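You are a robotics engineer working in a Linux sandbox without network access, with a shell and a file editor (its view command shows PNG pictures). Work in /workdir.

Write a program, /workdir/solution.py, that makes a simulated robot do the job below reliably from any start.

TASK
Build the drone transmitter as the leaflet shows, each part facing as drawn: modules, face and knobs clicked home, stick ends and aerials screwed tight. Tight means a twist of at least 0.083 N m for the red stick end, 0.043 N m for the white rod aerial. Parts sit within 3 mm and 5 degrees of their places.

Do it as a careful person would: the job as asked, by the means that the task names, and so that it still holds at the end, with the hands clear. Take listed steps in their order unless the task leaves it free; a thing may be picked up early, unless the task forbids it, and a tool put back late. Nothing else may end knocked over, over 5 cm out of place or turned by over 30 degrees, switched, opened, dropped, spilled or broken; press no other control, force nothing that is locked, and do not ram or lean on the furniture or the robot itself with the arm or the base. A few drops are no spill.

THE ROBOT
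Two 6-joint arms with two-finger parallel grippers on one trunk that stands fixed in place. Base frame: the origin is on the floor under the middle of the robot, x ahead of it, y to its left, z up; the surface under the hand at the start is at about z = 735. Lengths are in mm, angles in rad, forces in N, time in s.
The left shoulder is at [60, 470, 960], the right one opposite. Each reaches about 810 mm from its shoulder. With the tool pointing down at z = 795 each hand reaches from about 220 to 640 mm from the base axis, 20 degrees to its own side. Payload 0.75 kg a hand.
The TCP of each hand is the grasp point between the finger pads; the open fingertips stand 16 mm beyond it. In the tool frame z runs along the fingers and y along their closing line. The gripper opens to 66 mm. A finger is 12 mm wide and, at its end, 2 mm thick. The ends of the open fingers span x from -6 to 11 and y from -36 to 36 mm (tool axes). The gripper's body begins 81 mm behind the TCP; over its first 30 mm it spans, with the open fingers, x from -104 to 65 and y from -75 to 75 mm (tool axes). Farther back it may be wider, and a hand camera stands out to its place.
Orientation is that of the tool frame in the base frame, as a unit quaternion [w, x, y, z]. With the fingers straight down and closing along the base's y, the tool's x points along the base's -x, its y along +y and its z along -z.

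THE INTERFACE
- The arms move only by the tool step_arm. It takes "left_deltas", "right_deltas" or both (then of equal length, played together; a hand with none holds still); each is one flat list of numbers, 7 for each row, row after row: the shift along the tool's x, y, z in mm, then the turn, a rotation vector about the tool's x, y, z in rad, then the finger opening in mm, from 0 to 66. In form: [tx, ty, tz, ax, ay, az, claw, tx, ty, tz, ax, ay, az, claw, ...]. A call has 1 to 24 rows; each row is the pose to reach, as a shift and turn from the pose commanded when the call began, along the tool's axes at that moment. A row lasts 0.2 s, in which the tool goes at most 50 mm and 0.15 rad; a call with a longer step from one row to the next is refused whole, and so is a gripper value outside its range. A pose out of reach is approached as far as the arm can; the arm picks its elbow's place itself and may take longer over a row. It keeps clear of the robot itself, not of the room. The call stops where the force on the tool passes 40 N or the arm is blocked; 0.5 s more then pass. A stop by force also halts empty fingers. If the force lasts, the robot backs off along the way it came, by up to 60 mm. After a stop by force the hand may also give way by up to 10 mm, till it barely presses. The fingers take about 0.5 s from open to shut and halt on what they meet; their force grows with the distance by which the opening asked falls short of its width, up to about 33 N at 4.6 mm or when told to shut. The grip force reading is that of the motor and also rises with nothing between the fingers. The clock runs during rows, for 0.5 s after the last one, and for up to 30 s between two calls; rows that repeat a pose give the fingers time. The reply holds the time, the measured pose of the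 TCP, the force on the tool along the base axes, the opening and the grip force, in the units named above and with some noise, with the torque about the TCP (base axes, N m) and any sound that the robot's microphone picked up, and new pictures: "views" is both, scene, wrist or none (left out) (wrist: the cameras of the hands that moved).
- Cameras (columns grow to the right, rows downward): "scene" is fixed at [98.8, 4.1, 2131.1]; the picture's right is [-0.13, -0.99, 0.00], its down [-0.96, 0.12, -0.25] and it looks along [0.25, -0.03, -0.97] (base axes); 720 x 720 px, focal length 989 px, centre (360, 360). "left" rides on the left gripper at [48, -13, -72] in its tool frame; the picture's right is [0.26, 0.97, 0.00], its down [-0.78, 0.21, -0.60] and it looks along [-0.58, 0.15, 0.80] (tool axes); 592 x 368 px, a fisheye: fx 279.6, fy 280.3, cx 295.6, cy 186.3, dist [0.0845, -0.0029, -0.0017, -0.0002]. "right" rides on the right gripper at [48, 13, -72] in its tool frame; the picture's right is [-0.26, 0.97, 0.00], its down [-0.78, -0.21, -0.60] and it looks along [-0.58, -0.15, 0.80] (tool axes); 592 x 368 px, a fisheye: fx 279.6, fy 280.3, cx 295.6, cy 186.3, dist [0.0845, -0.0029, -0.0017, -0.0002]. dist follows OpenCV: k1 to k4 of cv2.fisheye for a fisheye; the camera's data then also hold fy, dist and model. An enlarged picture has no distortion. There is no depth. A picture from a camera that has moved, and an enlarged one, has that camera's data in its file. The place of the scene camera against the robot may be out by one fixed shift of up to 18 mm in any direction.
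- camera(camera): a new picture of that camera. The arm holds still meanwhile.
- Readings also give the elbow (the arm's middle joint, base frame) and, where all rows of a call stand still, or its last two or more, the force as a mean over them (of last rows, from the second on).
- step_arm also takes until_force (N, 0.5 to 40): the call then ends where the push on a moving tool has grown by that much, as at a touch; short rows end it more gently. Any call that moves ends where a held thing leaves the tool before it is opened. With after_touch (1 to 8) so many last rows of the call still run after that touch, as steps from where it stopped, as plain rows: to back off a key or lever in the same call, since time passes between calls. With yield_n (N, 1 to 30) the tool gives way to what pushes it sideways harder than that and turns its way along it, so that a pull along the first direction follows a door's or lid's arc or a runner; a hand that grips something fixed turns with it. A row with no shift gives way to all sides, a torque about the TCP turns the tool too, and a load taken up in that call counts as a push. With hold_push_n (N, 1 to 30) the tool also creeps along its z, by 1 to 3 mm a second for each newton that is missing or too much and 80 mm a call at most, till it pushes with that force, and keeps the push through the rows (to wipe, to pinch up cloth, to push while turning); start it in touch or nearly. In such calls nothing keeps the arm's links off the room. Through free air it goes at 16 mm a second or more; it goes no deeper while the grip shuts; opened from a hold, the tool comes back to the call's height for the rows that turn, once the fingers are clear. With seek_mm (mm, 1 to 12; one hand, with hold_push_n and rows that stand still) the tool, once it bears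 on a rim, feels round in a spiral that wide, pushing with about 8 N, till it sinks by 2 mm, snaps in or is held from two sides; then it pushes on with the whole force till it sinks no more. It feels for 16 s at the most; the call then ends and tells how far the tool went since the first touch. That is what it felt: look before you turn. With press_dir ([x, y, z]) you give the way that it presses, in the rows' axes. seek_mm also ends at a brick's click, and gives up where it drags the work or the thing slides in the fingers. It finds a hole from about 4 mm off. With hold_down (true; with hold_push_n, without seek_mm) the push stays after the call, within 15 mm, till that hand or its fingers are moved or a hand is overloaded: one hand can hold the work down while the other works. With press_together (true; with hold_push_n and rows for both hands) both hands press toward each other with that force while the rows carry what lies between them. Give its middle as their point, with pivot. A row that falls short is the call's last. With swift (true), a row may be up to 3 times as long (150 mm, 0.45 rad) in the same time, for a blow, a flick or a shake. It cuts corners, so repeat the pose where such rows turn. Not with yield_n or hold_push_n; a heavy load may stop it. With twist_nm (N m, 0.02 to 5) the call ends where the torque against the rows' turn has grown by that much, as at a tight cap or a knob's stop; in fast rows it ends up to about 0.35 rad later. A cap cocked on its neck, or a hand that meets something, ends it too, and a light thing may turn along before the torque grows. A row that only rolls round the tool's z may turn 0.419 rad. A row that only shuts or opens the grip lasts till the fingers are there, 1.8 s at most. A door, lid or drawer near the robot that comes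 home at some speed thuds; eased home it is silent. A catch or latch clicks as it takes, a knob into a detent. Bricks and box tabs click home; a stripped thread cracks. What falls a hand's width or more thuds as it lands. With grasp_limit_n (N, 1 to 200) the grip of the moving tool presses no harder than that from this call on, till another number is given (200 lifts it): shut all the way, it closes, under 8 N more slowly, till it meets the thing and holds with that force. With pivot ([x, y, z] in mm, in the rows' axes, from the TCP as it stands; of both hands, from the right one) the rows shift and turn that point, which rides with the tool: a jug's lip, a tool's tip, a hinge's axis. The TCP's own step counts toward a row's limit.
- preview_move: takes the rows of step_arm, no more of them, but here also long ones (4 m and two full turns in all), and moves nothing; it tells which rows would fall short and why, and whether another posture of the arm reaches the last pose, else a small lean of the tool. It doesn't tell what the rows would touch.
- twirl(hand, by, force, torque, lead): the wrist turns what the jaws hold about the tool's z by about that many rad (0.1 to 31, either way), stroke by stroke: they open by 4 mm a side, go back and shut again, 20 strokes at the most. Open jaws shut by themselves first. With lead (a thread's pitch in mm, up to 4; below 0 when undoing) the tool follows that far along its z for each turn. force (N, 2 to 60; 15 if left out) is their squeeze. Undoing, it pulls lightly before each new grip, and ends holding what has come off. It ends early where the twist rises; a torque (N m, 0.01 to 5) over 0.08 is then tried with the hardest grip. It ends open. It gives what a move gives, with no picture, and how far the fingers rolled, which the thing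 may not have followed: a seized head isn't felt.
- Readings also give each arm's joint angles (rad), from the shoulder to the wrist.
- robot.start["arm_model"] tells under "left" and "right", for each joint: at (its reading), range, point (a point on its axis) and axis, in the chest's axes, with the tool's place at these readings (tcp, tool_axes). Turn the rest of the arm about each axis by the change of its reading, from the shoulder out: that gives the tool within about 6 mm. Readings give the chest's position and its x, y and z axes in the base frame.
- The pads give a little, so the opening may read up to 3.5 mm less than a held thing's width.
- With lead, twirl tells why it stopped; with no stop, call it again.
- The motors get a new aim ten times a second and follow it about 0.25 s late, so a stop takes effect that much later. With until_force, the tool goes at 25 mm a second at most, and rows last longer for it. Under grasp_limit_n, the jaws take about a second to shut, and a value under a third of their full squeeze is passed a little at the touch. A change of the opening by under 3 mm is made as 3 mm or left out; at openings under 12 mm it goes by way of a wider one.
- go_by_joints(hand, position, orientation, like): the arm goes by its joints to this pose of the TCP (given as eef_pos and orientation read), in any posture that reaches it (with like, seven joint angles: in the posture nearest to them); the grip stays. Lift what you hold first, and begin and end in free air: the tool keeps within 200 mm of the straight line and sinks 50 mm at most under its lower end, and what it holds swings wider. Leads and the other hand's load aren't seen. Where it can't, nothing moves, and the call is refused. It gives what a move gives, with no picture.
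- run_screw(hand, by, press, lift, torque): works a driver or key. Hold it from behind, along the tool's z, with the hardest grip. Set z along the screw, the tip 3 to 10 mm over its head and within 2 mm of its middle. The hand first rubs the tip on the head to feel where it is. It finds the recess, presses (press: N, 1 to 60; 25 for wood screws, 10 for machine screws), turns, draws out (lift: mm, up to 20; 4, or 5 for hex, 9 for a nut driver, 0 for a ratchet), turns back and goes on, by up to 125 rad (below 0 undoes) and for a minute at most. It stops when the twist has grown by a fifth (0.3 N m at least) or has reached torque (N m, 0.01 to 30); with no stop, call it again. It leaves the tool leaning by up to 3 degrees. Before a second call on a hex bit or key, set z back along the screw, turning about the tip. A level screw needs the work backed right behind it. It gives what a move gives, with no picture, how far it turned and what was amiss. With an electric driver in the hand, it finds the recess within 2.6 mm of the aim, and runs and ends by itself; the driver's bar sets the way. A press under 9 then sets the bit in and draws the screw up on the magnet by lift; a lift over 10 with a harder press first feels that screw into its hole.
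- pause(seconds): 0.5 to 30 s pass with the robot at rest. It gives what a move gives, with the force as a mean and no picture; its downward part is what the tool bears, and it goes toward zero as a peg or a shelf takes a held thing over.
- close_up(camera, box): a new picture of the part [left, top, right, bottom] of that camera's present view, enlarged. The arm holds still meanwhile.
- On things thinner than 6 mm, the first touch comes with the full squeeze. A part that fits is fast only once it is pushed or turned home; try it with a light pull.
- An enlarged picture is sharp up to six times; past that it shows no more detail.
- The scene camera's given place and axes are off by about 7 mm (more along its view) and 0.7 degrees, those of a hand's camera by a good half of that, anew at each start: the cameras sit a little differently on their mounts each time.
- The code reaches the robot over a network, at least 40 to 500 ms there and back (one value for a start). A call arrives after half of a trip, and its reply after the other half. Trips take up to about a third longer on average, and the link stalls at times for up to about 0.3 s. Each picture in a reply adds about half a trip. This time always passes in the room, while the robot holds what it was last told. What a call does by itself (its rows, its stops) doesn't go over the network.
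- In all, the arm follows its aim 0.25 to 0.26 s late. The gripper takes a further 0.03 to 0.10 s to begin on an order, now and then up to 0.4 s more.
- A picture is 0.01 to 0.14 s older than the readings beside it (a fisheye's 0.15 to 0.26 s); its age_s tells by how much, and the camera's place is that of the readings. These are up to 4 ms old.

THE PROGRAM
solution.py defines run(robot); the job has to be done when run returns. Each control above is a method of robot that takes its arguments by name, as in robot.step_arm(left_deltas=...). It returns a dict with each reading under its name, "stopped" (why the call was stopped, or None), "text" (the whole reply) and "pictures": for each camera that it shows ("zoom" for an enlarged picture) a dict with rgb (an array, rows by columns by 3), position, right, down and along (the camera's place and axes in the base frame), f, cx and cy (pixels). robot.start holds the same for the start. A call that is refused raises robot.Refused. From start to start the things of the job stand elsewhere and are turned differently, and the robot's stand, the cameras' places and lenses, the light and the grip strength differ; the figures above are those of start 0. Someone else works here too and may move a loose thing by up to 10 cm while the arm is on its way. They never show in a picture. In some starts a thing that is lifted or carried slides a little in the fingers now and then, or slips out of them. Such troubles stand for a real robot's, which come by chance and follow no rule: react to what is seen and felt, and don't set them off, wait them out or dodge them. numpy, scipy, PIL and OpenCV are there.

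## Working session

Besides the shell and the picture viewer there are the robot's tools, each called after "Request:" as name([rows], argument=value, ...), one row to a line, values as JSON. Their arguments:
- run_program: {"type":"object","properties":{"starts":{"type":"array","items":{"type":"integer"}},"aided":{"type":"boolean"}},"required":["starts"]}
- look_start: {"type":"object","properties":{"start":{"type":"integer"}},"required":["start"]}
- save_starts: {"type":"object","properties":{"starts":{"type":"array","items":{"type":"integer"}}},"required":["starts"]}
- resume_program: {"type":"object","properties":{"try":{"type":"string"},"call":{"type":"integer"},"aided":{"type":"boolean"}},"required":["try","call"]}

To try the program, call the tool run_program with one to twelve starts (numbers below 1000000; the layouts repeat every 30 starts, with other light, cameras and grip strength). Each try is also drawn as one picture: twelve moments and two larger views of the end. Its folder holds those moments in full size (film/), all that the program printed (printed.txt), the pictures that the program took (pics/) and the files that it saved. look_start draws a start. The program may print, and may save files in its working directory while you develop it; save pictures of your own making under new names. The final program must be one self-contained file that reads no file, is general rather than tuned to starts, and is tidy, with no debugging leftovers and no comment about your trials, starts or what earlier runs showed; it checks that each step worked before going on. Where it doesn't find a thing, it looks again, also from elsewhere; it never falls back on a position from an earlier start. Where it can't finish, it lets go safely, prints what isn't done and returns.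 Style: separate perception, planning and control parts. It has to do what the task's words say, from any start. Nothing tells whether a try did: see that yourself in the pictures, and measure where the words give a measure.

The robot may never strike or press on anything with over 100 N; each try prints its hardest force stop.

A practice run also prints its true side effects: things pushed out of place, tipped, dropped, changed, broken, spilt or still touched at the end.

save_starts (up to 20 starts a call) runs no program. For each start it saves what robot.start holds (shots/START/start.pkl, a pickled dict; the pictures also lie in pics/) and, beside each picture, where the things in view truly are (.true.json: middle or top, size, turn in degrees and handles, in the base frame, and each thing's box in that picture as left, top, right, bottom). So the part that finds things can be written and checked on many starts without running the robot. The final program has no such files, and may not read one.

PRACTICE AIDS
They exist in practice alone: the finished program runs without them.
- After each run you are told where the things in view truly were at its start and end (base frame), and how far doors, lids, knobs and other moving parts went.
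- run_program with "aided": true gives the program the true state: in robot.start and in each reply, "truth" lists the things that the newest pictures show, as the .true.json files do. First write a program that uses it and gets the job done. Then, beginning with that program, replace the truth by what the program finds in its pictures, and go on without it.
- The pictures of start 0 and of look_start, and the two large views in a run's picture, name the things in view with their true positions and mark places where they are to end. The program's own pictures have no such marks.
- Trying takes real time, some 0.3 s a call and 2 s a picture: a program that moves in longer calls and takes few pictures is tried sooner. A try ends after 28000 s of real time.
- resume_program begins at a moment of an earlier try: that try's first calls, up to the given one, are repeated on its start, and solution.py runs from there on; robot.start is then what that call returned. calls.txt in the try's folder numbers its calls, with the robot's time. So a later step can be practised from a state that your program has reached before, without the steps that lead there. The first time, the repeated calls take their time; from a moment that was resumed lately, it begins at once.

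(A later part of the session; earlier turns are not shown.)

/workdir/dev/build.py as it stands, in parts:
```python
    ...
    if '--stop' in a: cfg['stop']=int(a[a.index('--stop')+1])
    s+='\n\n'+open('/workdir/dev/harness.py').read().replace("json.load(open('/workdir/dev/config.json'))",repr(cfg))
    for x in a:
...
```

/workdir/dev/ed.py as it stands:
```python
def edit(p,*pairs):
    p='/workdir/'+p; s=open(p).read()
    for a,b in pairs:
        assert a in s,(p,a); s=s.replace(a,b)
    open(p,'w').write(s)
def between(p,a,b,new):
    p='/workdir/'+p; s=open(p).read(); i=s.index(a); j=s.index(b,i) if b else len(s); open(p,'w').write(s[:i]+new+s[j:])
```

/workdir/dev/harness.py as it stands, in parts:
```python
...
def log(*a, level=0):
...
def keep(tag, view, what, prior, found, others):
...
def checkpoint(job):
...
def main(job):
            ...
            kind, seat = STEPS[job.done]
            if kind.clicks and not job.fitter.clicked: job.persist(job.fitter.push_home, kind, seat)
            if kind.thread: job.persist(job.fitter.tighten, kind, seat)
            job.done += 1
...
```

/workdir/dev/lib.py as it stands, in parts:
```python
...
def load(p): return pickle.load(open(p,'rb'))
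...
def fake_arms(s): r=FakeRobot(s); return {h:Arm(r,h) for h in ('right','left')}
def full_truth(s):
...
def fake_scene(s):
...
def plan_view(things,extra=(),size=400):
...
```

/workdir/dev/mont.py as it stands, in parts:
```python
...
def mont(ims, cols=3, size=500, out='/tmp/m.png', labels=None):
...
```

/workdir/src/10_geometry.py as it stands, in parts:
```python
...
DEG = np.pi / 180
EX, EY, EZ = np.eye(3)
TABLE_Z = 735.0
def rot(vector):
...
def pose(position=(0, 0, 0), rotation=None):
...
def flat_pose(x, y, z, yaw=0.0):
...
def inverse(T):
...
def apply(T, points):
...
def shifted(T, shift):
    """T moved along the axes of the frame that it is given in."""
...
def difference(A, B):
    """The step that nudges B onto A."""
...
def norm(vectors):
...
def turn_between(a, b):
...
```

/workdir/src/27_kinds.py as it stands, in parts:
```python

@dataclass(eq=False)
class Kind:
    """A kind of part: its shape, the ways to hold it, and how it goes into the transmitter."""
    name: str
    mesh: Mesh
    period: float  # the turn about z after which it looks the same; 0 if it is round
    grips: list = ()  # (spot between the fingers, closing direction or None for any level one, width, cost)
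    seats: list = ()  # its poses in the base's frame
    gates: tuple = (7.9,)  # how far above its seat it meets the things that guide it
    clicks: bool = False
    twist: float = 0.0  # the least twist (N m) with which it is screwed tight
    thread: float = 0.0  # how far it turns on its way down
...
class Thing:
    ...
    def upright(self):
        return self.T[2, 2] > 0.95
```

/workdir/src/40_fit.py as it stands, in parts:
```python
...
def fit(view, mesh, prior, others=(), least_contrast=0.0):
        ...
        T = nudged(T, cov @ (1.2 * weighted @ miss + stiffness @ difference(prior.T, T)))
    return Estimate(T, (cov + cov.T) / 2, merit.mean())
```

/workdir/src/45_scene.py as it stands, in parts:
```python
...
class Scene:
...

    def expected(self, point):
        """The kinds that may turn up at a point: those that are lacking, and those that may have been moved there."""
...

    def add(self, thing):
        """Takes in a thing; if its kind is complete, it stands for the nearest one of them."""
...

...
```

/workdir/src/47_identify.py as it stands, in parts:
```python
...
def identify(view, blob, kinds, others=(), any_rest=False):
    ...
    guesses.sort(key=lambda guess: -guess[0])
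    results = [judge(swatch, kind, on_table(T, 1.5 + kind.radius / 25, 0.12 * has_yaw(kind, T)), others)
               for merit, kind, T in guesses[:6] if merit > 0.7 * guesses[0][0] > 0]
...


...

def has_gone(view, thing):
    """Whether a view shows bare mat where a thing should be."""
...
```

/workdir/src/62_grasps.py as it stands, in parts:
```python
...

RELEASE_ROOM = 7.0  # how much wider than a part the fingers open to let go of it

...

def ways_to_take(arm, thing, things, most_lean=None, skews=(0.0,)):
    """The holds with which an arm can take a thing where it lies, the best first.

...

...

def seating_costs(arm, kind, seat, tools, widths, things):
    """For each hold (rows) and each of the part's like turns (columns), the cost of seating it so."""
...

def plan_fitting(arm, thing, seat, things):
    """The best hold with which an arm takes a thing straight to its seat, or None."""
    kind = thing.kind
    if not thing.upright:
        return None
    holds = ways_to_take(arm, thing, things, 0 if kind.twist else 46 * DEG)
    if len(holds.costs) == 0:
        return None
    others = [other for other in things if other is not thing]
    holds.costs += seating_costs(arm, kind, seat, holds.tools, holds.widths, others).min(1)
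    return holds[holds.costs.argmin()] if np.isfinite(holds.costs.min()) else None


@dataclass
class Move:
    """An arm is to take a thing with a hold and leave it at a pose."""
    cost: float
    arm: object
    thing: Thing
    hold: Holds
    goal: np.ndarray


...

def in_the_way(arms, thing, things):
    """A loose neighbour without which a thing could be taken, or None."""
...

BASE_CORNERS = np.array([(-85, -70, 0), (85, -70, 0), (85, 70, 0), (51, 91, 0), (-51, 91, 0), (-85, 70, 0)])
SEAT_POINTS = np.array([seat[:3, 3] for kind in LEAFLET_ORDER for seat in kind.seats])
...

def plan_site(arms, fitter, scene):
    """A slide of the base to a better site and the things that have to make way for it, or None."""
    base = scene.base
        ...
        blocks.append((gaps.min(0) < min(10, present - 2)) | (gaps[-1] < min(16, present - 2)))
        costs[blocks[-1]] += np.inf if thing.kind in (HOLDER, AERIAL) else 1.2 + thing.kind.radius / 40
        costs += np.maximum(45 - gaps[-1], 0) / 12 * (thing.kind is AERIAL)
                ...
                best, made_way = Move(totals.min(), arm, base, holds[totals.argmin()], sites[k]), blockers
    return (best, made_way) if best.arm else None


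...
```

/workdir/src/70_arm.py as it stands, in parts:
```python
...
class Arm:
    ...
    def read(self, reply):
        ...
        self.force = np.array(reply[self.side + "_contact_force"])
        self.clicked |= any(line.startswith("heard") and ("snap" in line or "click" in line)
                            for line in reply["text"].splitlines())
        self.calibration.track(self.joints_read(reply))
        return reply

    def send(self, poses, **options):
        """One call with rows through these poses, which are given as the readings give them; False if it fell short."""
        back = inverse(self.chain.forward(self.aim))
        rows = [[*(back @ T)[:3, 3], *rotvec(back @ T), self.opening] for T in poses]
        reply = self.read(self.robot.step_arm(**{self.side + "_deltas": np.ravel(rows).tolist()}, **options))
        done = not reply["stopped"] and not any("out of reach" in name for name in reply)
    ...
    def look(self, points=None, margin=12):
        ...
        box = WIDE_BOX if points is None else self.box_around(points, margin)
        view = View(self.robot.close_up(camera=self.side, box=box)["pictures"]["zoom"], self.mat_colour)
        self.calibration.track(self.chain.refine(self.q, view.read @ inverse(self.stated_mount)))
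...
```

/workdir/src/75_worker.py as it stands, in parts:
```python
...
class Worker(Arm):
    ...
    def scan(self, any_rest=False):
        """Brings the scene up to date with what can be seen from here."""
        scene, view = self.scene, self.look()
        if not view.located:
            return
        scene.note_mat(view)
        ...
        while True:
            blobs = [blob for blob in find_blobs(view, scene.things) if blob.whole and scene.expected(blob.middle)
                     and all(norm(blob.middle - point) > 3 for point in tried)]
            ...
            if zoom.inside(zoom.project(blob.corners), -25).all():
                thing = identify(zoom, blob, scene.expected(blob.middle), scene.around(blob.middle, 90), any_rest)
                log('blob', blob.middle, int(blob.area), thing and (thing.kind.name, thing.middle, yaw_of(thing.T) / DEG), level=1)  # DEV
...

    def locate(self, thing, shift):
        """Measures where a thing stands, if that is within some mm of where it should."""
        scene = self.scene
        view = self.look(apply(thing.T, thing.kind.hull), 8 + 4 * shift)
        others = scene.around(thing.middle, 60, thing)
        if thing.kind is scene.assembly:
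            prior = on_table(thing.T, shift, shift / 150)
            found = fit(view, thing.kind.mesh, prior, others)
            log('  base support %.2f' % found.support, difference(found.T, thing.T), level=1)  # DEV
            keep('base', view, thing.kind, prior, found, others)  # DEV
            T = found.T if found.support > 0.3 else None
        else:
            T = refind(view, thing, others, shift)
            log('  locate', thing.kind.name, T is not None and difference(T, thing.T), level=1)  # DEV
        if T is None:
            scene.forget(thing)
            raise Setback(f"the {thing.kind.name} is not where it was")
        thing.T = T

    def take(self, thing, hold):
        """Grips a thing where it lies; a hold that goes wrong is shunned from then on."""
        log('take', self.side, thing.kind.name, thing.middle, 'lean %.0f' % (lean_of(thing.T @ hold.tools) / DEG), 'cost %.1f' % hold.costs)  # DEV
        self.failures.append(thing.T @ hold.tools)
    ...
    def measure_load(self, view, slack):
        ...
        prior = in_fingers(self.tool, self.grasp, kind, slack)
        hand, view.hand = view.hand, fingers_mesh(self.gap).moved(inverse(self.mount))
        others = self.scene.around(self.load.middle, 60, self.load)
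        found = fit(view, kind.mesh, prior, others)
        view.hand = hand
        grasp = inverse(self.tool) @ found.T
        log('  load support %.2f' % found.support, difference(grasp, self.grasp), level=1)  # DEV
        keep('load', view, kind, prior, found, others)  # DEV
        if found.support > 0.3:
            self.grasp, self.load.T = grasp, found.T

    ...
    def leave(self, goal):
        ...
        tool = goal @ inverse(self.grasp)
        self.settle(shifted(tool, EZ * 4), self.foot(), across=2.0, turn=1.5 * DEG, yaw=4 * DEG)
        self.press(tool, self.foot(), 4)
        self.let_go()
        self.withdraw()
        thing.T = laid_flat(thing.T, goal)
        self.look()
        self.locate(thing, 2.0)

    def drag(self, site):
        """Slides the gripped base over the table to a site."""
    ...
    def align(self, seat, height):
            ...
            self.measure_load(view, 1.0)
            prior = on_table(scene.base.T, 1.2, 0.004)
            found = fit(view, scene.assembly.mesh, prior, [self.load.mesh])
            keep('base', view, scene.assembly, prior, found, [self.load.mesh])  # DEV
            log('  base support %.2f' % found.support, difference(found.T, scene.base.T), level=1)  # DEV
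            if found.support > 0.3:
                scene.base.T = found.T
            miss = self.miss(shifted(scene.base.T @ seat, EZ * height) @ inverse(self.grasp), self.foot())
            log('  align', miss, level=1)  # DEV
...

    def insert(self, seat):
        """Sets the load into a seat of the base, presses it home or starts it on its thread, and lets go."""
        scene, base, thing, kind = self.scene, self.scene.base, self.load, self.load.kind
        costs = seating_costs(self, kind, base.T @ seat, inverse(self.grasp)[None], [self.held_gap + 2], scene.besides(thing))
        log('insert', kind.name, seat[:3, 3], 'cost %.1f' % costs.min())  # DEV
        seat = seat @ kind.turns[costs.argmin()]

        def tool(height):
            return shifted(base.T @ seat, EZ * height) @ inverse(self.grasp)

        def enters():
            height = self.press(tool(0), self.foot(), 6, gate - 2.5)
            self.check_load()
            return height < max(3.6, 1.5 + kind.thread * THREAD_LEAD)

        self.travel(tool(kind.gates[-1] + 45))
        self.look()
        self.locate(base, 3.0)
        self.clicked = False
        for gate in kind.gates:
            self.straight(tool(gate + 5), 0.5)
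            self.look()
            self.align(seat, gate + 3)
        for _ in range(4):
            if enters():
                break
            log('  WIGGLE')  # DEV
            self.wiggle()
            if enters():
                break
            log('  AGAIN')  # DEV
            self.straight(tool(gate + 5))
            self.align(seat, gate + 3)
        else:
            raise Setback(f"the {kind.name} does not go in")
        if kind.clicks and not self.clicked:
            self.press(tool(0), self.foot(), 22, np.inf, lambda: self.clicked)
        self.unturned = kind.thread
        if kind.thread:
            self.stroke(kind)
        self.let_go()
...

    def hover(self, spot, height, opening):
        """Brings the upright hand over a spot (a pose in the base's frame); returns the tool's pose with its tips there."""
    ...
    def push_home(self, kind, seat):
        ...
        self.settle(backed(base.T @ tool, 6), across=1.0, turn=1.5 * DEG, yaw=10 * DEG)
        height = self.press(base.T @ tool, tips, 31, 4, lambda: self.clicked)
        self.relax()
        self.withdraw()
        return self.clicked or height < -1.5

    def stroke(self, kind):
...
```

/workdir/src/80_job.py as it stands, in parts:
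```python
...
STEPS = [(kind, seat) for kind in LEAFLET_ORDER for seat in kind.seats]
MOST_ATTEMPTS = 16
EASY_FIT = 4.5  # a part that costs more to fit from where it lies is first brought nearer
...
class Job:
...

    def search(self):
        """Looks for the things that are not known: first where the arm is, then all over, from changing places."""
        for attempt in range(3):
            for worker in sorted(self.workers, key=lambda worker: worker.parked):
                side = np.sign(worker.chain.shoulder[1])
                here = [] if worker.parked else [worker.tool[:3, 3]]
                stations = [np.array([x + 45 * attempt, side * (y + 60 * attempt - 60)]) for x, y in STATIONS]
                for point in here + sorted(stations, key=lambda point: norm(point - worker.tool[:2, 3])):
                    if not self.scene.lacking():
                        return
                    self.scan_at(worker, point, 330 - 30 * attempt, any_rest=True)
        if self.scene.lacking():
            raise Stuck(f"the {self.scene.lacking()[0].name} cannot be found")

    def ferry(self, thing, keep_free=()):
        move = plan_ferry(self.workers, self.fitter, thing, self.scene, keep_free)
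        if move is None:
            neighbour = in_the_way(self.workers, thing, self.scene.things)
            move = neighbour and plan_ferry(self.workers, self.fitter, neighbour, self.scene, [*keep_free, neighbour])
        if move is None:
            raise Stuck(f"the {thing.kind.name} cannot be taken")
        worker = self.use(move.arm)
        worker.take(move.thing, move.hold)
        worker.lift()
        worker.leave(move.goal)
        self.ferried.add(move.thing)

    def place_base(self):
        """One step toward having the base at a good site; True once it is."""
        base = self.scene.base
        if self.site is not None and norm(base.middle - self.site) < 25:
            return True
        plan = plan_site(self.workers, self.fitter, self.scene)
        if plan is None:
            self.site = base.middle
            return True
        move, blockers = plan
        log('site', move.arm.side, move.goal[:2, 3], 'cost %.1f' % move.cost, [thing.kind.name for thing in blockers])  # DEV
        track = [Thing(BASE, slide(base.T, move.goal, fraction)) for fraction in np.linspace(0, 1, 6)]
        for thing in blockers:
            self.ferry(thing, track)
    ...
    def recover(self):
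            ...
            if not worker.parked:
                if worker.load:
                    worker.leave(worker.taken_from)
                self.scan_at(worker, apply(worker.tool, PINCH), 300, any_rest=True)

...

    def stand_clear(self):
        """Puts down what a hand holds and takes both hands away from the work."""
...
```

```bash
cd /workdir && cat > /tmp/e.py <<'E'
exec(open('/workdir/dev/ed.py').read())
# ---- fits
between('src/40_fit.py','    return Estimate(T, (cov + cov.T) / 2, merit.mean())',None,'''    return Estimate(T, (cov + cov.T) / 2, merit.mean())


def wary_fit(view, mesh, prior, others=()):
    """Like fit, but a pose that is far off the prior wins if the edges bear it out clearly better."""
    near, far = (fit(view, mesh, Estimate(prior.T, scale ** 2 * prior.cov), others) for scale in (1, 3.5))
    return far if far.support > near.support + 0.1 else near

''')
between('src/47_identify.py','    results = [judge(','def has_gone','''    results = [judge(swatch, kind, fit(view, kind.mesh, on_table(T, 1.5 + kind.radius / 25, 0.12 * has_yaw(kind, T)), others))
               for merit, kind, T in guesses[:6] if merit > 0.7 * guesses[0][0] > 0]
    _, thing = max(results, key=lambda result: result[0], default=(0, None))
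    return thing if thing and view.inside(view.project(apply(thing.T, thing.kind.skin))).mean() > 0.85 else None


def has_yaw(kind, T):
    return bool(kind.period) or abs(T[2, 2]) < 0.5


def judge(swatch, kind, found, enough=np.inf):
    """The merit of a fit, and the thing if edges and colours bear it out, or enough of its edges alone."""
    merit, pixels = swatch.merit(kind.mesh, found.T)
    log('  judge', kind.name, 'gain %.2f support %.2f' % (merit / max(pixels, 1), found.support), level=2)  # DEV
    keep('judge', swatch.view, kind, found, found, ())  # DEV
    if found.support < (0.33 if merit > 0.35 * max(pixels, 20) else enough):
        return 0.0, None
    return max(merit, 1) * kind.favour * (0.2 + found.support), Thing(kind, found.T)


def refind(view, thing, others, shift):
    """The thing's pose if it is still about where it was, or None. It may turn out to lie end for end."""
    kind, middle = thing.kind, pose(thing.middle)
    swatch = Swatch(view, thing.middle + 1.15 * (apply(thing.T, kind.hull) - thing.middle), others)
    yaw = min(0.1, shift / kind.radius) * has_yaw(kind, thing.T)
    merit, found = judge(swatch, kind, wary_fit(view, kind.mesh, on_table(thing.T, shift, yaw), others), 0.5)
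    if kind.lies or (has_yaw(kind, thing.T) and not (kind.period == np.pi and thing.upright)):
        over = middle @ pose(rotation=rot(np.pi * (EZ if yaw else EX))) @ inverse(middle) @ thing.T
        other_merit, other = judge(swatch, kind, wary_fit(view, kind.mesh, on_table(over, shift, yaw), others))
        found = other if other_merit > 1.06 * merit else found
    return found.T if found else None


''')
# ---- scene
between('src/45_scene.py','    def expected(','    def add(','''    def expected(self, point, any_way):
        """The kinds that may turn up at a point: those that are lacking, and those that may have been moved there.

        Unless they may lie any way, the aerials that are not known to be elsewhere stand on the holder.
        """
        near = [thing.kind for thing in self.things if thing.kind.radius < 60 and thing.kind is not AERIAL
                and norm((thing.middle - point)[:2]) < 125]
        kinds = list(dict.fromkeys(self.lacking() + near))
        pinned = 2 - self.fitted.count(AERIAL) - sum(aerial not in self.rack() for aerial in self.all_of(AERIAL))
        if any_way:
            return kinds + LOADED_HOLDERS[1:pinned + 1] * (HOLDER in kinds)
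        return [LOADED_HOLDERS[pinned] if kind is HOLDER else kind for kind in kinds if kind is not AERIAL]

''')
# ---- planning
edit('src/62_grasps.py',
('''    """The best hold with which an arm takes a thing straight to its seat, or None."""
    kind = thing.kind
    if not thing.upright:
        return None
    holds = ways_to_take(arm, thing, things, 0 if kind.twist else 46 * DEG)
    if len(holds.costs) == 0:
        return None
    others = [other for other in things if other is not thing]
    holds.costs += seating_costs(arm, kind, seat, holds.tools, holds.widths, others).min(1)
    return holds[holds.costs.argmin()] if np.isfinite(holds.costs.min()) else None


@dataclass
class Move:
    """An arm is to take a thing with a hold and leave it at a pose."""
    cost: float
    arm: object
    thing: Thing
    hold: Holds
    goal: np.ndarray
''','''    """The best move that takes a thing straight to a seat of the base, or None. Its goal is in the base's frame."""
    kind = thing.kind
    holds = ways_to_take(arm, thing, scene.things, 0 if kind.twist else 46 * DEG)
    if not thing.upright or len(holds.costs) == 0:
        return None
    placed = (scene.base.T @ seat @ kind.turns)[None] @ holds.tools[:, None]
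    costs = leaving_costs(arm, placed.reshape(-1, 4, 4), np.repeat(holds.widths, len(kind.turns)), scene.besides(thing))
    costs = costs.reshape(placed.shape[:2]) + (holds.costs + (lean_of(holds.tools) / (14 * DEG)) ** 2)[:, None]
    hold, turn = np.unravel_index(costs.argmin(), costs.shape)
    return Move(costs.min(), arm, thing, holds[hold], seat @ kind.turns[turn]) if np.isfinite(costs.min()) else None
'''),
('def plan_fitting(arm, thing, seat, things):','def plan_fitting(arm, thing, seat, scene):'),
('''def ways_to_take(arm''','''@dataclass
class Move:
    """An arm is to take a thing with a hold and leave it at a pose."""
    cost: float
    arm: object
    thing: Thing
    hold: Holds
    goal: np.ndarray


def ways_to_take(arm'''),
('def any_@dataclass','XXX') if 0 else ('RELEASE_ROOM = 7.0','RELEASE_ROOM = 7.0'))
between('src/62_grasps.py','def seating_costs','def plan_fitting','')
between('src/62_grasps.py','def in_the_way','BASE_CORNERS','''def plan_step_nearer(arms, fitter, thing, scene, keep_free=()):
    """A ferrying of a thing or, if it cannot be taken, of a loose neighbour that is in the way; None if there is neither."""
    def can_be_taken(things):
        return any(len(any_ways_to_take(arm, thing, things).costs) for arm in arms)

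    if can_be_taken(scene.things):
        return plan_ferry(arms, fitter, thing, scene, keep_free)
    for other in sorted(scene.things, key=lambda other: norm(other.middle - thing.middle))[1:5]:
        if other.kind in LEAFLET_ORDER and can_be_taken(scene.besides(other)):
            return plan_ferry(arms, fitter, other, scene, [*keep_free, other])
    return None


def plan_put_down(arm, scene):
    """A pose on the table for the arm's load, near to where it was taken from."""
    kind, others = arm.load.kind, scene.besides(arm.load)
    up = max((rest[2] for rest, _ in kind.rests), key=lambda up: up @ arm.taken_from[2, :3])
    rotation = arm.taken_from[:3, :3] @ rot(turn_between(up, arm.taken_from[2, :3]))
    resting, before = kind.resting(np.zeros(3), rotation), Thing(kind, arm.taken_from)
    spots = free_spots(scene, before, others, arm.chain.shoulder)[0]
    spots = np.r_[spots, before.middle[None, :2]] if len(spots) == 0 or before.on_table else spots
    spots = spots[np.argsort(norm(spots - before.middle[:2]))[:120:3]]
    goals = np.array([flat_pose(*spot, 0, turn) @ resting for spot in spots for turn in (0, -0.5, 0.5)])
    costs = leaving_costs(arm, goals @ inverse(arm.grasp), np.full(len(goals), arm.held_gap), others)
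    return goals[np.argmin(costs + np.arange(len(goals)) / 30)]


''')
edit('src/62_grasps.py',
('''def plan_site(arms, fitter, scene):
    """A slide of the base to a better site and the things that have to make way for it, or None."""''',
'''def plan_slide(arms, fitter, scene, fixed):
    """A slide of the base to a better site or None, and the things other than the fixed ones that have to make way."""'''),
('np.inf if thing.kind in (HOLDER, AERIAL) else','np.inf if thing in fixed else'),
('''    return (best, made_way) if best.arm else None
''','''    return best if best.arm else None, made_way


def plan_site(arms, fitter, scene):
    """The next move toward a better site for the base: its slide, or a clearing of its way. None if it stands well."""
    fixed = scene.rack()
    while True:
        move, blockers = plan_slide(arms, fitter, scene, fixed)
        if not blockers:
            return move
        log('site', move.arm.side, move.goal[:2, 3], 'cost %.1f' % move.cost, [thing.kind.name for thing in blockers])  # DEV
        largest = max(blockers, key=lambda thing: thing.kind.radius)
        track = [Thing(BASE, slide(scene.base.T, move.goal, fraction)) for fraction in np.linspace(0, 1, 6)]
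        move = plan_step_nearer(arms, fitter, largest, scene, track)
        if move:
            return move
        fixed.append(largest)
'''))
edit('src/27_kinds.py',('''        return self.T[2, 2] > 0.95
''','''        return self.T[2, 2] > 0.95

    @property
    def on_table(self):
        return apply(self.T, self.kind.hull)[:, 2].min() < TABLE_Z + 4
'''))
E
python3 /tmp/e.py; grep -n "class Move" -A9 src/62_grasps.py | head -40; grep -n "def any_ways" -B3 src/62_grasps.py
```

```text
23:class Move:
24-    """An arm is to take a thing with a hold and leave it at a pose."""
25-    cost: float
26-    arm: object
27-    thing: Thing
28-    hold: Holds
29-    goal: np.ndarray
30-
31-
32-def ways_to_take(arm, thing, things, most_lean=None, skews=(0.0,)):
82-    return Move(costs.min(), arm, thing, holds[hold], seat @ kind.turns[turn]) if np.isfinite(costs.min()) else None
83-
84-
85:def any_ways_to_take(arm, thing, things):
```

```bash
cd /workdir && cat > /tmp/e.py <<'E'
exec(open('/workdir/dev/ed.py').read())
W='src/75_worker.py'
edit(W,
('if blob.whole and scene.expected(blob.middle)','if blob.whole and scene.expected(blob.middle, any_rest)'),
('identify(zoom, blob, scene.expected(blob.middle), ','identify(zoom, blob, scene.expected(blob.middle, any_rest), '),
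('''            prior = on_table(thing.T, shift, shift / 150)
            found = fit(view, thing.kind.mesh, prior, others)''','''            prior = on_table(thing.T, shift, shift / 150)
            found = wary_fit(view, thing.kind.mesh, prior, others)'''),
('T = found.T if found.support > 0.3 else None','T = found.T if found.support > 0.33 else None'),
('''        hand, view.hand = view.hand, fingers_mesh(self.gap).moved(inverse(self.mount))
        others = self.scene.around(self.load.middle, 60, self.load)
        found = fit(view, kind.mesh, prior, others)
        view.hand = hand
''','''        others = self.scene.around(self.load.middle, 60, self.load)
        found = wary_fit(view, kind.mesh, prior, others)
'''),
('''        if found.support > 0.3:
            self.grasp, self.load.T = grasp, found.T''','''        if found.support > 0.25:
            self.grasp, self.load.T = grasp, found.T'''),
('''        self.look()
        self.straight(shifted(goal, EZ * 10) @ inverse(self.grasp), 0.6)
''','''        self.scan()
        if on_map(self.scene.room(self.scene.besides(thing)), apply(goal, thing.kind.hull)).min() == 0:
            raise Setback(f"there is no room for the {thing.kind.name}")
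        self.straight(shifted(goal, EZ * 10) @ inverse(self.grasp), 0.6)
'''),
('''        self.settle(shifted(tool, EZ * 4), self.foot(), across=2.0, turn=1.5 * DEG, yaw=4 * DEG)
        self.press(tool, self.foot(), 4)
        self.let_go()
''','''        self.settle(shifted(tool, EZ * 4), self.foot(), across=2.0, turn=1.5 * DEG, yaw=4 * DEG)
        if self.press(tool, self.foot(), 4) > 4:
            self.failures.append(tool)
            raise Setback(f"the {thing.kind.name} does not come down on the table")
        self.let_go()
'''),
('''            prior = on_table(scene.base.T, 1.2, 0.004)
            found = fit(view, scene.assembly.mesh, prior, [self.load.mesh])
            keep('base', view, scene.assembly, prior, found, [self.load.mesh])  # DEV
            log('  base support %.2f' % found.support, difference(found.T, scene.base.T), level=1)  # DEV
            if found.support > 0.3:
                scene.base.T = found.T
''','''            self.measure(scene.base, view, 1.2)
'''))
between(W,'    def locate(self','    def take(self','''    def locate(self, thing, shift):
        self.measure(thing, self.look(apply(thing.T, thing.kind.hull), 8 + 4 * shift), shift)

    def measure(self, thing, view, shift):
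        """Measures where a thing stands, if that is within some mm of where it should."""
        scene = self.scene
        others = scene.around(thing.middle, 60, thing)
        if thing.kind is scene.assembly:
            prior = on_table(thing.T, shift, shift / 200)
            found = wary_fit(view, thing.kind.mesh, prior, others)
            log('  base support %.2f' % found.support, difference(found.T, thing.T), level=1)  # DEV
            keep('base', view, thing.kind, prior, found, others)  # DEV
            T = found.T if found.support > 0.3 else None
        else:
            T = refind(view, thing, others, shift)
            log('  locate', thing.kind.name, T is not None and difference(T, thing.T), level=1)  # DEV
        if T is None:
            scene.forget(thing)
            raise Setback(f"the {thing.kind.name} is not where it was")
        thing.T = T

''')
between(W,'    def insert(self','    def hover(self','''    def insert(self, seat):
        """Sets the load into a seat of the base, presses it home or starts it on its thread, and lets go."""
        base, kind = self.scene.base, self.load.kind
        log('insert', kind.name, seat[:3, 3])  # DEV

        def tool(height):
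            return shifted(base.T @ seat, EZ * height) @ inverse(self.grasp)

        def enters():
            height = self.press(tool(0), self.foot(), 6, gate - 2.5)
            self.check_load()
            return height < max(3.6, 1.5 + kind.thread * THREAD_LEAD)

        self.travel(tool(kind.gates[-1] + 45))
        self.look()
        self.locate(base, 3.0)
        self.clicked = False
        for gate in kind.gates:
            self.straight(tool(gate + 5), 0.5)
            self.look()
            self.align(seat, gate + 3)
        for _ in range(3):
            if enters():
                break
            log('  WIGGLE')  # DEV
            self.wiggle()
            if enters():
                break
            log('  AGAIN')  # DEV
            self.straight(tool(gate + 5))
            self.look()
            self.align(seat, gate + 3)
        else:
            self.failures.append(self.taken_from @ inverse(self.grasp))
            raise Setback(f"the {kind.name} does not go in")
        if kind.clicks and not self.clicked:
            self.press(tool(0), self.foot(), 22, np.inf, lambda: self.clicked)
        self.unturned = kind.thread
        if kind.thread:
            self.stroke(kind)
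        self.let_go()
        self.withdraw()

    def secure(self, thing, seat):
        """Makes sure that a part which was set into a seat sits there and, if it is to, has clicked home."""
        self.inspect(thing, seat)
        for _ in range(2):
            if thing.kind.clicks and not self.clicked:
                self.push_home(thing.kind, seat)
                self.inspect(thing, seat)
        self.scene.join_to_base(thing, seat)

    def inspect(self, thing, seat):
        """Measures where a part is that should be in a seat, or at the top of its thread."""
        base, kind = self.scene.base, thing.kind
        seat = shifted(seat, EZ * self.unturned * THREAD_LEAD)
        thing.T = base.T @ seat
        self.look()
        view = self.look(apply(thing.T, kind.hull), 50)
        base.T = fit(view, base.kind.mesh, on_table(base.T, 1.5, 0.006), [thing.mesh]).T
        prior = within(base.T @ seat, [1, 1, 2.5], [0.02, 0.02, 0.02 * bool(kind.period)])
        found = wary_fit(view, kind.mesh, prior, [base.mesh])
        thing.T, miss = found.T, difference(found.T, prior.T)
        keep('inspect', view, kind, prior, found, [base.mesh])  # DEV
        log('inspect', kind.name, 'support 0 %.2f' % found.support, miss, 'clicked', self.clicked)  # DEV
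        astray = norm(miss[:2]) > 2.5 or miss[2] > 5 or norm(miss[3:]) > 4.5 * DEG
        if not self.clicked and (found.support < 0.25 or (astray and not kind.thread)):
            raise Setback(f"the {kind.name} does not sit in its place")

''')
edit(W,('''        height = self.press(base.T @ tool, tips, 31, 4, lambda: self.clicked)
        self.relax()
        self.withdraw()
        return self.clicked or height < -1.5
''','''        self.press(base.T @ tool, tips, 28, 4, lambda: self.clicked)
        self.relax()
        self.withdraw()
'''))
edit('src/70_arm.py',
('''        self.clicked |= any(line.startswith("heard") and ("snap" in line or "click" in line)
                            for line in reply["text"].splitlines())
        self.calibration.track(self.joints_read(reply))
        return reply
''','''        self.calibration.track(self.joints_read(reply))
        return self.listen(reply)

    def listen(self, reply):
        self.clicked |= any(line.startswith("heard") and ("snap" in line or "click" in line)
                            for line in reply["text"].splitlines())
        return reply
'''),
('''        view = View(self.robot.close_up(camera=self.side, box=box)["pictures"]["zoom"], self.mat_colour)''',
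'''        view = View(self.listen(self.robot.close_up(camera=self.side, box=box))["pictures"]["zoom"], self.mat_colour)'''))
J='src/80_job.py'
edit(J,('MOST_ATTEMPTS = 16','MOST_MOVES, MOST_SETBACKS = 30, 8  # for each step'))
between(J,'    def search(','    def stand_clear','''    def search(self):
        """Looks for the things that are not known: first where the arm is, then all over, from changing places."""
        scene = self.scene
        for attempt in range(3):
            if attempt and AERIAL in scene.lacking():
                scene.things = scene.besides(*scene.rack())
            for worker in sorted(self.workers, key=lambda worker: worker.parked):
                side = np.sign(worker.chain.shoulder[1])
                here = [] if worker.parked else [worker.tool[:3, 3]]
                stations = [np.array([x + 45 * attempt, side * (y + 60 * attempt - 60)]) for x, y in STATIONS]
                for point in here + sorted(stations, key=lambda point: norm(point - worker.tool[:2, 3])):
                    if not scene.lacking():
                        return
                    self.scan_at(worker, point, 330 - 30 * attempt, any_rest=True)
        if scene.lacking():
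            raise Stuck(f"the {scene.lacking()[0].name} cannot be found")

    def carry_out(self, move):
        """Takes a thing to another place on the table."""
        worker = self.use(move.arm)
        worker.take(move.thing, move.hold)
        if move.thing is self.scene.base:
            worker.drag(move.goal)
        else:
            worker.lift()
            worker.leave(move.goal)
            self.ferried.add(move.thing)

    def place_base(self):
        """One move toward having the base at a good site; True once it is."""
        base = self.scene.base
        if self.site is None or norm(base.middle - self.site) > 25:
            move = plan_site(self.workers, self.fitter, self.scene)
            if move:
                self.carry_out(move)
                return False
            self.site = base.middle
        return True

    def fit_part(self, kind, seat):
        """One move toward having a part in a seat; True once it is."""
        scene, fitter = self.scene, self.fitter
        things = sorted(scene.all_of(kind), key=lambda thing: (
            not thing.upright, thing.on_table, norm(thing.middle - fitter.chain.shoulder)))
        for thing in things:
            move = plan_fitting(fitter, thing, seat, scene)
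            if move and (move.cost < EASY_FIT or thing in self.ferried):
                self.use(fitter).take(thing, move.hold)
                fitter.lift()
                fitter.insert(move.goal)
                fitter.secure(thing, move.goal)
                return True
            if not thing.on_table:
                break
        move = plan_step_nearer(self.workers, fitter, things[0], scene)
        if move is None:
            raise Stuck(f"the {kind.name} cannot be taken")
        self.carry_out(move)
        return False

    def recover(self):
        """After a setback: puts down what a hand still holds, and looks at the place again."""
        for worker in self.workers:
            if not worker.parked:
                spot = apply(worker.tool, PINCH)
                worker.put_down()
                self.scan_at(worker, spot, 300, any_rest=True)

    def persist(self, step, *arguments):
        """Repeats a step until it is done, with everything found and the base at a good site."""
        setbacks, shaken = 0, False
        for _ in range(MOST_MOVES):
            try:
                if shaken:
                    self.recover()
                shaken = False
                self.search()
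                checkpoint(self)  # DEV
                if self.place_base() and step(*arguments):
                    return
            except Setback as setback:
                log('SETBACK', setback)  # DEV
                setbacks, shaken = setbacks + 1, True
                if setbacks == MOST_SETBACKS:
                    raise
        raise Stuck("one step takes too many moves")

    def build(self):
        self.survey()
        for kind, seat in STEPS[self.done:]:
            self.persist(self.fit_part, kind, seat)
            if kind.thread:
                self.persist(self.fitter.tighten, kind, seat)
            self.done += 1

''')
edit(J,('''                if worker.load:
                    worker.leave(worker.taken_from)
            with''','''                worker.put_down()
            with'''))
edit(W,('''    def drag(self, site):''','''    def put_down(self):
        """Gets rid of the load, if there is one."""
        if self.load and self.load.kind is self.scene.assembly:
            self.let_go()
            self.withdraw()
        elif self.load:
            self.leave(plan_put_down(self, self.scene))

    def drag(self, site):'''))
edit('dev/harness.py',('''            if kind.clicks and not job.fitter.clicked: job.persist(job.fitter.push_home, kind, seat)
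''',''))
E
python3 /tmp/e.py
cat > dev/t_plan.py <<'E'
exec(open('/workdir/dev/lib.py').read())
ims=[]
for s in map(int,sys.argv[1:]) if sys.argv[1:] else range(20):
    A=fake_arms(s); sc=fake_scene(s); arms=list(A.values()); R=A['right']; t0=time.time(); out=[]; nf=0
    cy=sc.base.middle[1]-50 if sc.base.middle[1]>0 else sc.base.middle[1]/2; sc.mat&=abs(sc.cells[...,1]-cy)<630
    for it in range(25):
        m=plan_site(arms,R,sc)
        if m is None: break
        if m.thing is sc.base: out.append('BASE %s %s->%s c%.1f'%(m.arm.side[0],sc.base.T[:2,3].round(),m.goal[:2,3],m.cost))
        else: out.append('%s %s'%(m.thing.kind.name[:7],m.arm.side[0])); nf+=1
        m.thing.T=m.goal
    ims.append(plan_view(full_truth(s),[(t,(255,0,0)) for t in sc.things]))
    out.append('maxd %d'%norm(apply(sc.base.T,SEAT_POINTS)[:,:2]-R.chain.shoulder[:2]).max())
    ferried=set()
    for kind,seat in STEPS:
        for it in range(6):
            things=sorted(sc.all_of(kind),key=lambda t:(not t.upright,t.on_table,norm(t.middle-R.chain.shoulder)))
            if not things: break
            ok=[m for m in (plan_fitting(R,t,seat,sc) for t in things) if m and (m.cost<EASY_FIT or m.thing in ferried)]
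            if ok:
                if ok[0].cost>4.5: out.append('%s fit %.1f'%(kind.name,ok[0].cost))
                sc.join_to_base(ok[0].thing,ok[0].goal); break
            f=plan_step_nearer(arms,R,things[0],sc)
            if f is None: out.append('%s NO MOVE'%kind.name); break
            nf+=1; ferried.add(f.thing)
            if (f.cost>8 and kind is not CAP) or it>1 or f.thing is not things[0] or kind is AERIAL: out.append('%s ferry%d %s %s %.1f'%(kind.name,it,f.thing.kind.name,f.arm.side[0],f.cost))
            f.thing.T=f.goal
        else: out.append('%s LOOP'%kind.name)
    print(s,round(time.time()-t0,1),'f',nf,'; '.join(out),flush=True)
mont(ims[:6],3,600)
E
python3 dev/t_plan.py 2>&1 | cut -c1-300
```

```text
0 6.0 f 11 knob r; BASE r [557. -79.]->[ 480. -255.] c6.5; maxd 531
1 7.3 f 10 BASE r [ 519. -124.]->[ 420. -180.] c3.6; maxd 527
2 10.9 f 15 board r; knob r; motor r; stick e r; stick e r; BASE l [565.  21.]->[ 375. -165.] c4.8; maxd 508
3 8.0 f 14 face r; radio m l; stick e r; BASE l [554. 148.]->[ 375. -150.] c6.2; maxd 511; board ferry0 board l 8.8
4 6.2 f 12 motor r; BASE r [ 511. -138.]->[ 375. -180.] c3.2; maxd 516
5 6.2 f 13 radio m r; BASE r [ 475. -121.]->[ 420. -195.] c2.8; maxd 520
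6 5.6 f 11 BASE r [ 482. -122.]->[ 435. -195.] c3.0; maxd 523
7 9.1 f 14 face r; stick e r; BASE r [471. -85.]->[ 495. -360.] c5.5; maxd 531
8 6.1 f 14 BASE l [511. -27.]->[ 375. -150.] c4.2; maxd 518; stick end ferry2 stick end r 2.9
9 7.4 f 14 battery r; BASE l [497. -89.]->[ 375. -165.] c3.3; maxd 509; stick end ferry2 stick end r 2.9
10 8.7 f 14 stick e r; BASE r [510. -24.]->[ 420. -180.] c5.3; maxd 534; stick unit ferry0 stick unit r 11.2
11 7.3 f 15 face r; stick e r; BASE r [582. -33.]->[ 390. -165.] c5.2; maxd 522
12 5.7 f 13 BASE r [ 446. -117.]->[ 405. -180.] c3.3; maxd 523; display module ferry0 display module l 10.1
13 9.0 f 12 knob r; stick e r; BASE r [ 457. -115.]->[ 405. -195.] c2.9; maxd 520
14 4.9 f 10 stick e r; BASE r [469. -82.]->[ 390. -180.] c3.1; maxd 517
15 6.5 f 14 face r; stick e r; BASE r [453.  48.]->[ 375. -135.] c5.1; maxd 520
16 5.8 f 14 BASE r [362. -56.]->[ 360. -150.] c3.2; maxd 518
17 6.4 f 13 BASE r [564. -75.]->[ 405. -165.] c4.0; maxd 522
18 7.2 f 11 knob r; motor r; BASE r [597. -19.]->[ 390. -165.] c5.3; maxd 515
19 5.4 f 13 stick e r; BASE r [468. -86.]->[ 420. -210.] c4.5; maxd 529
```

```bash
cd /workdir && rm -rf runs/01[3-9]_* runs/02[0-4]_* && python3 dev/build.py --stop 2
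```

```text
2574 lines {'stop': 2}
```

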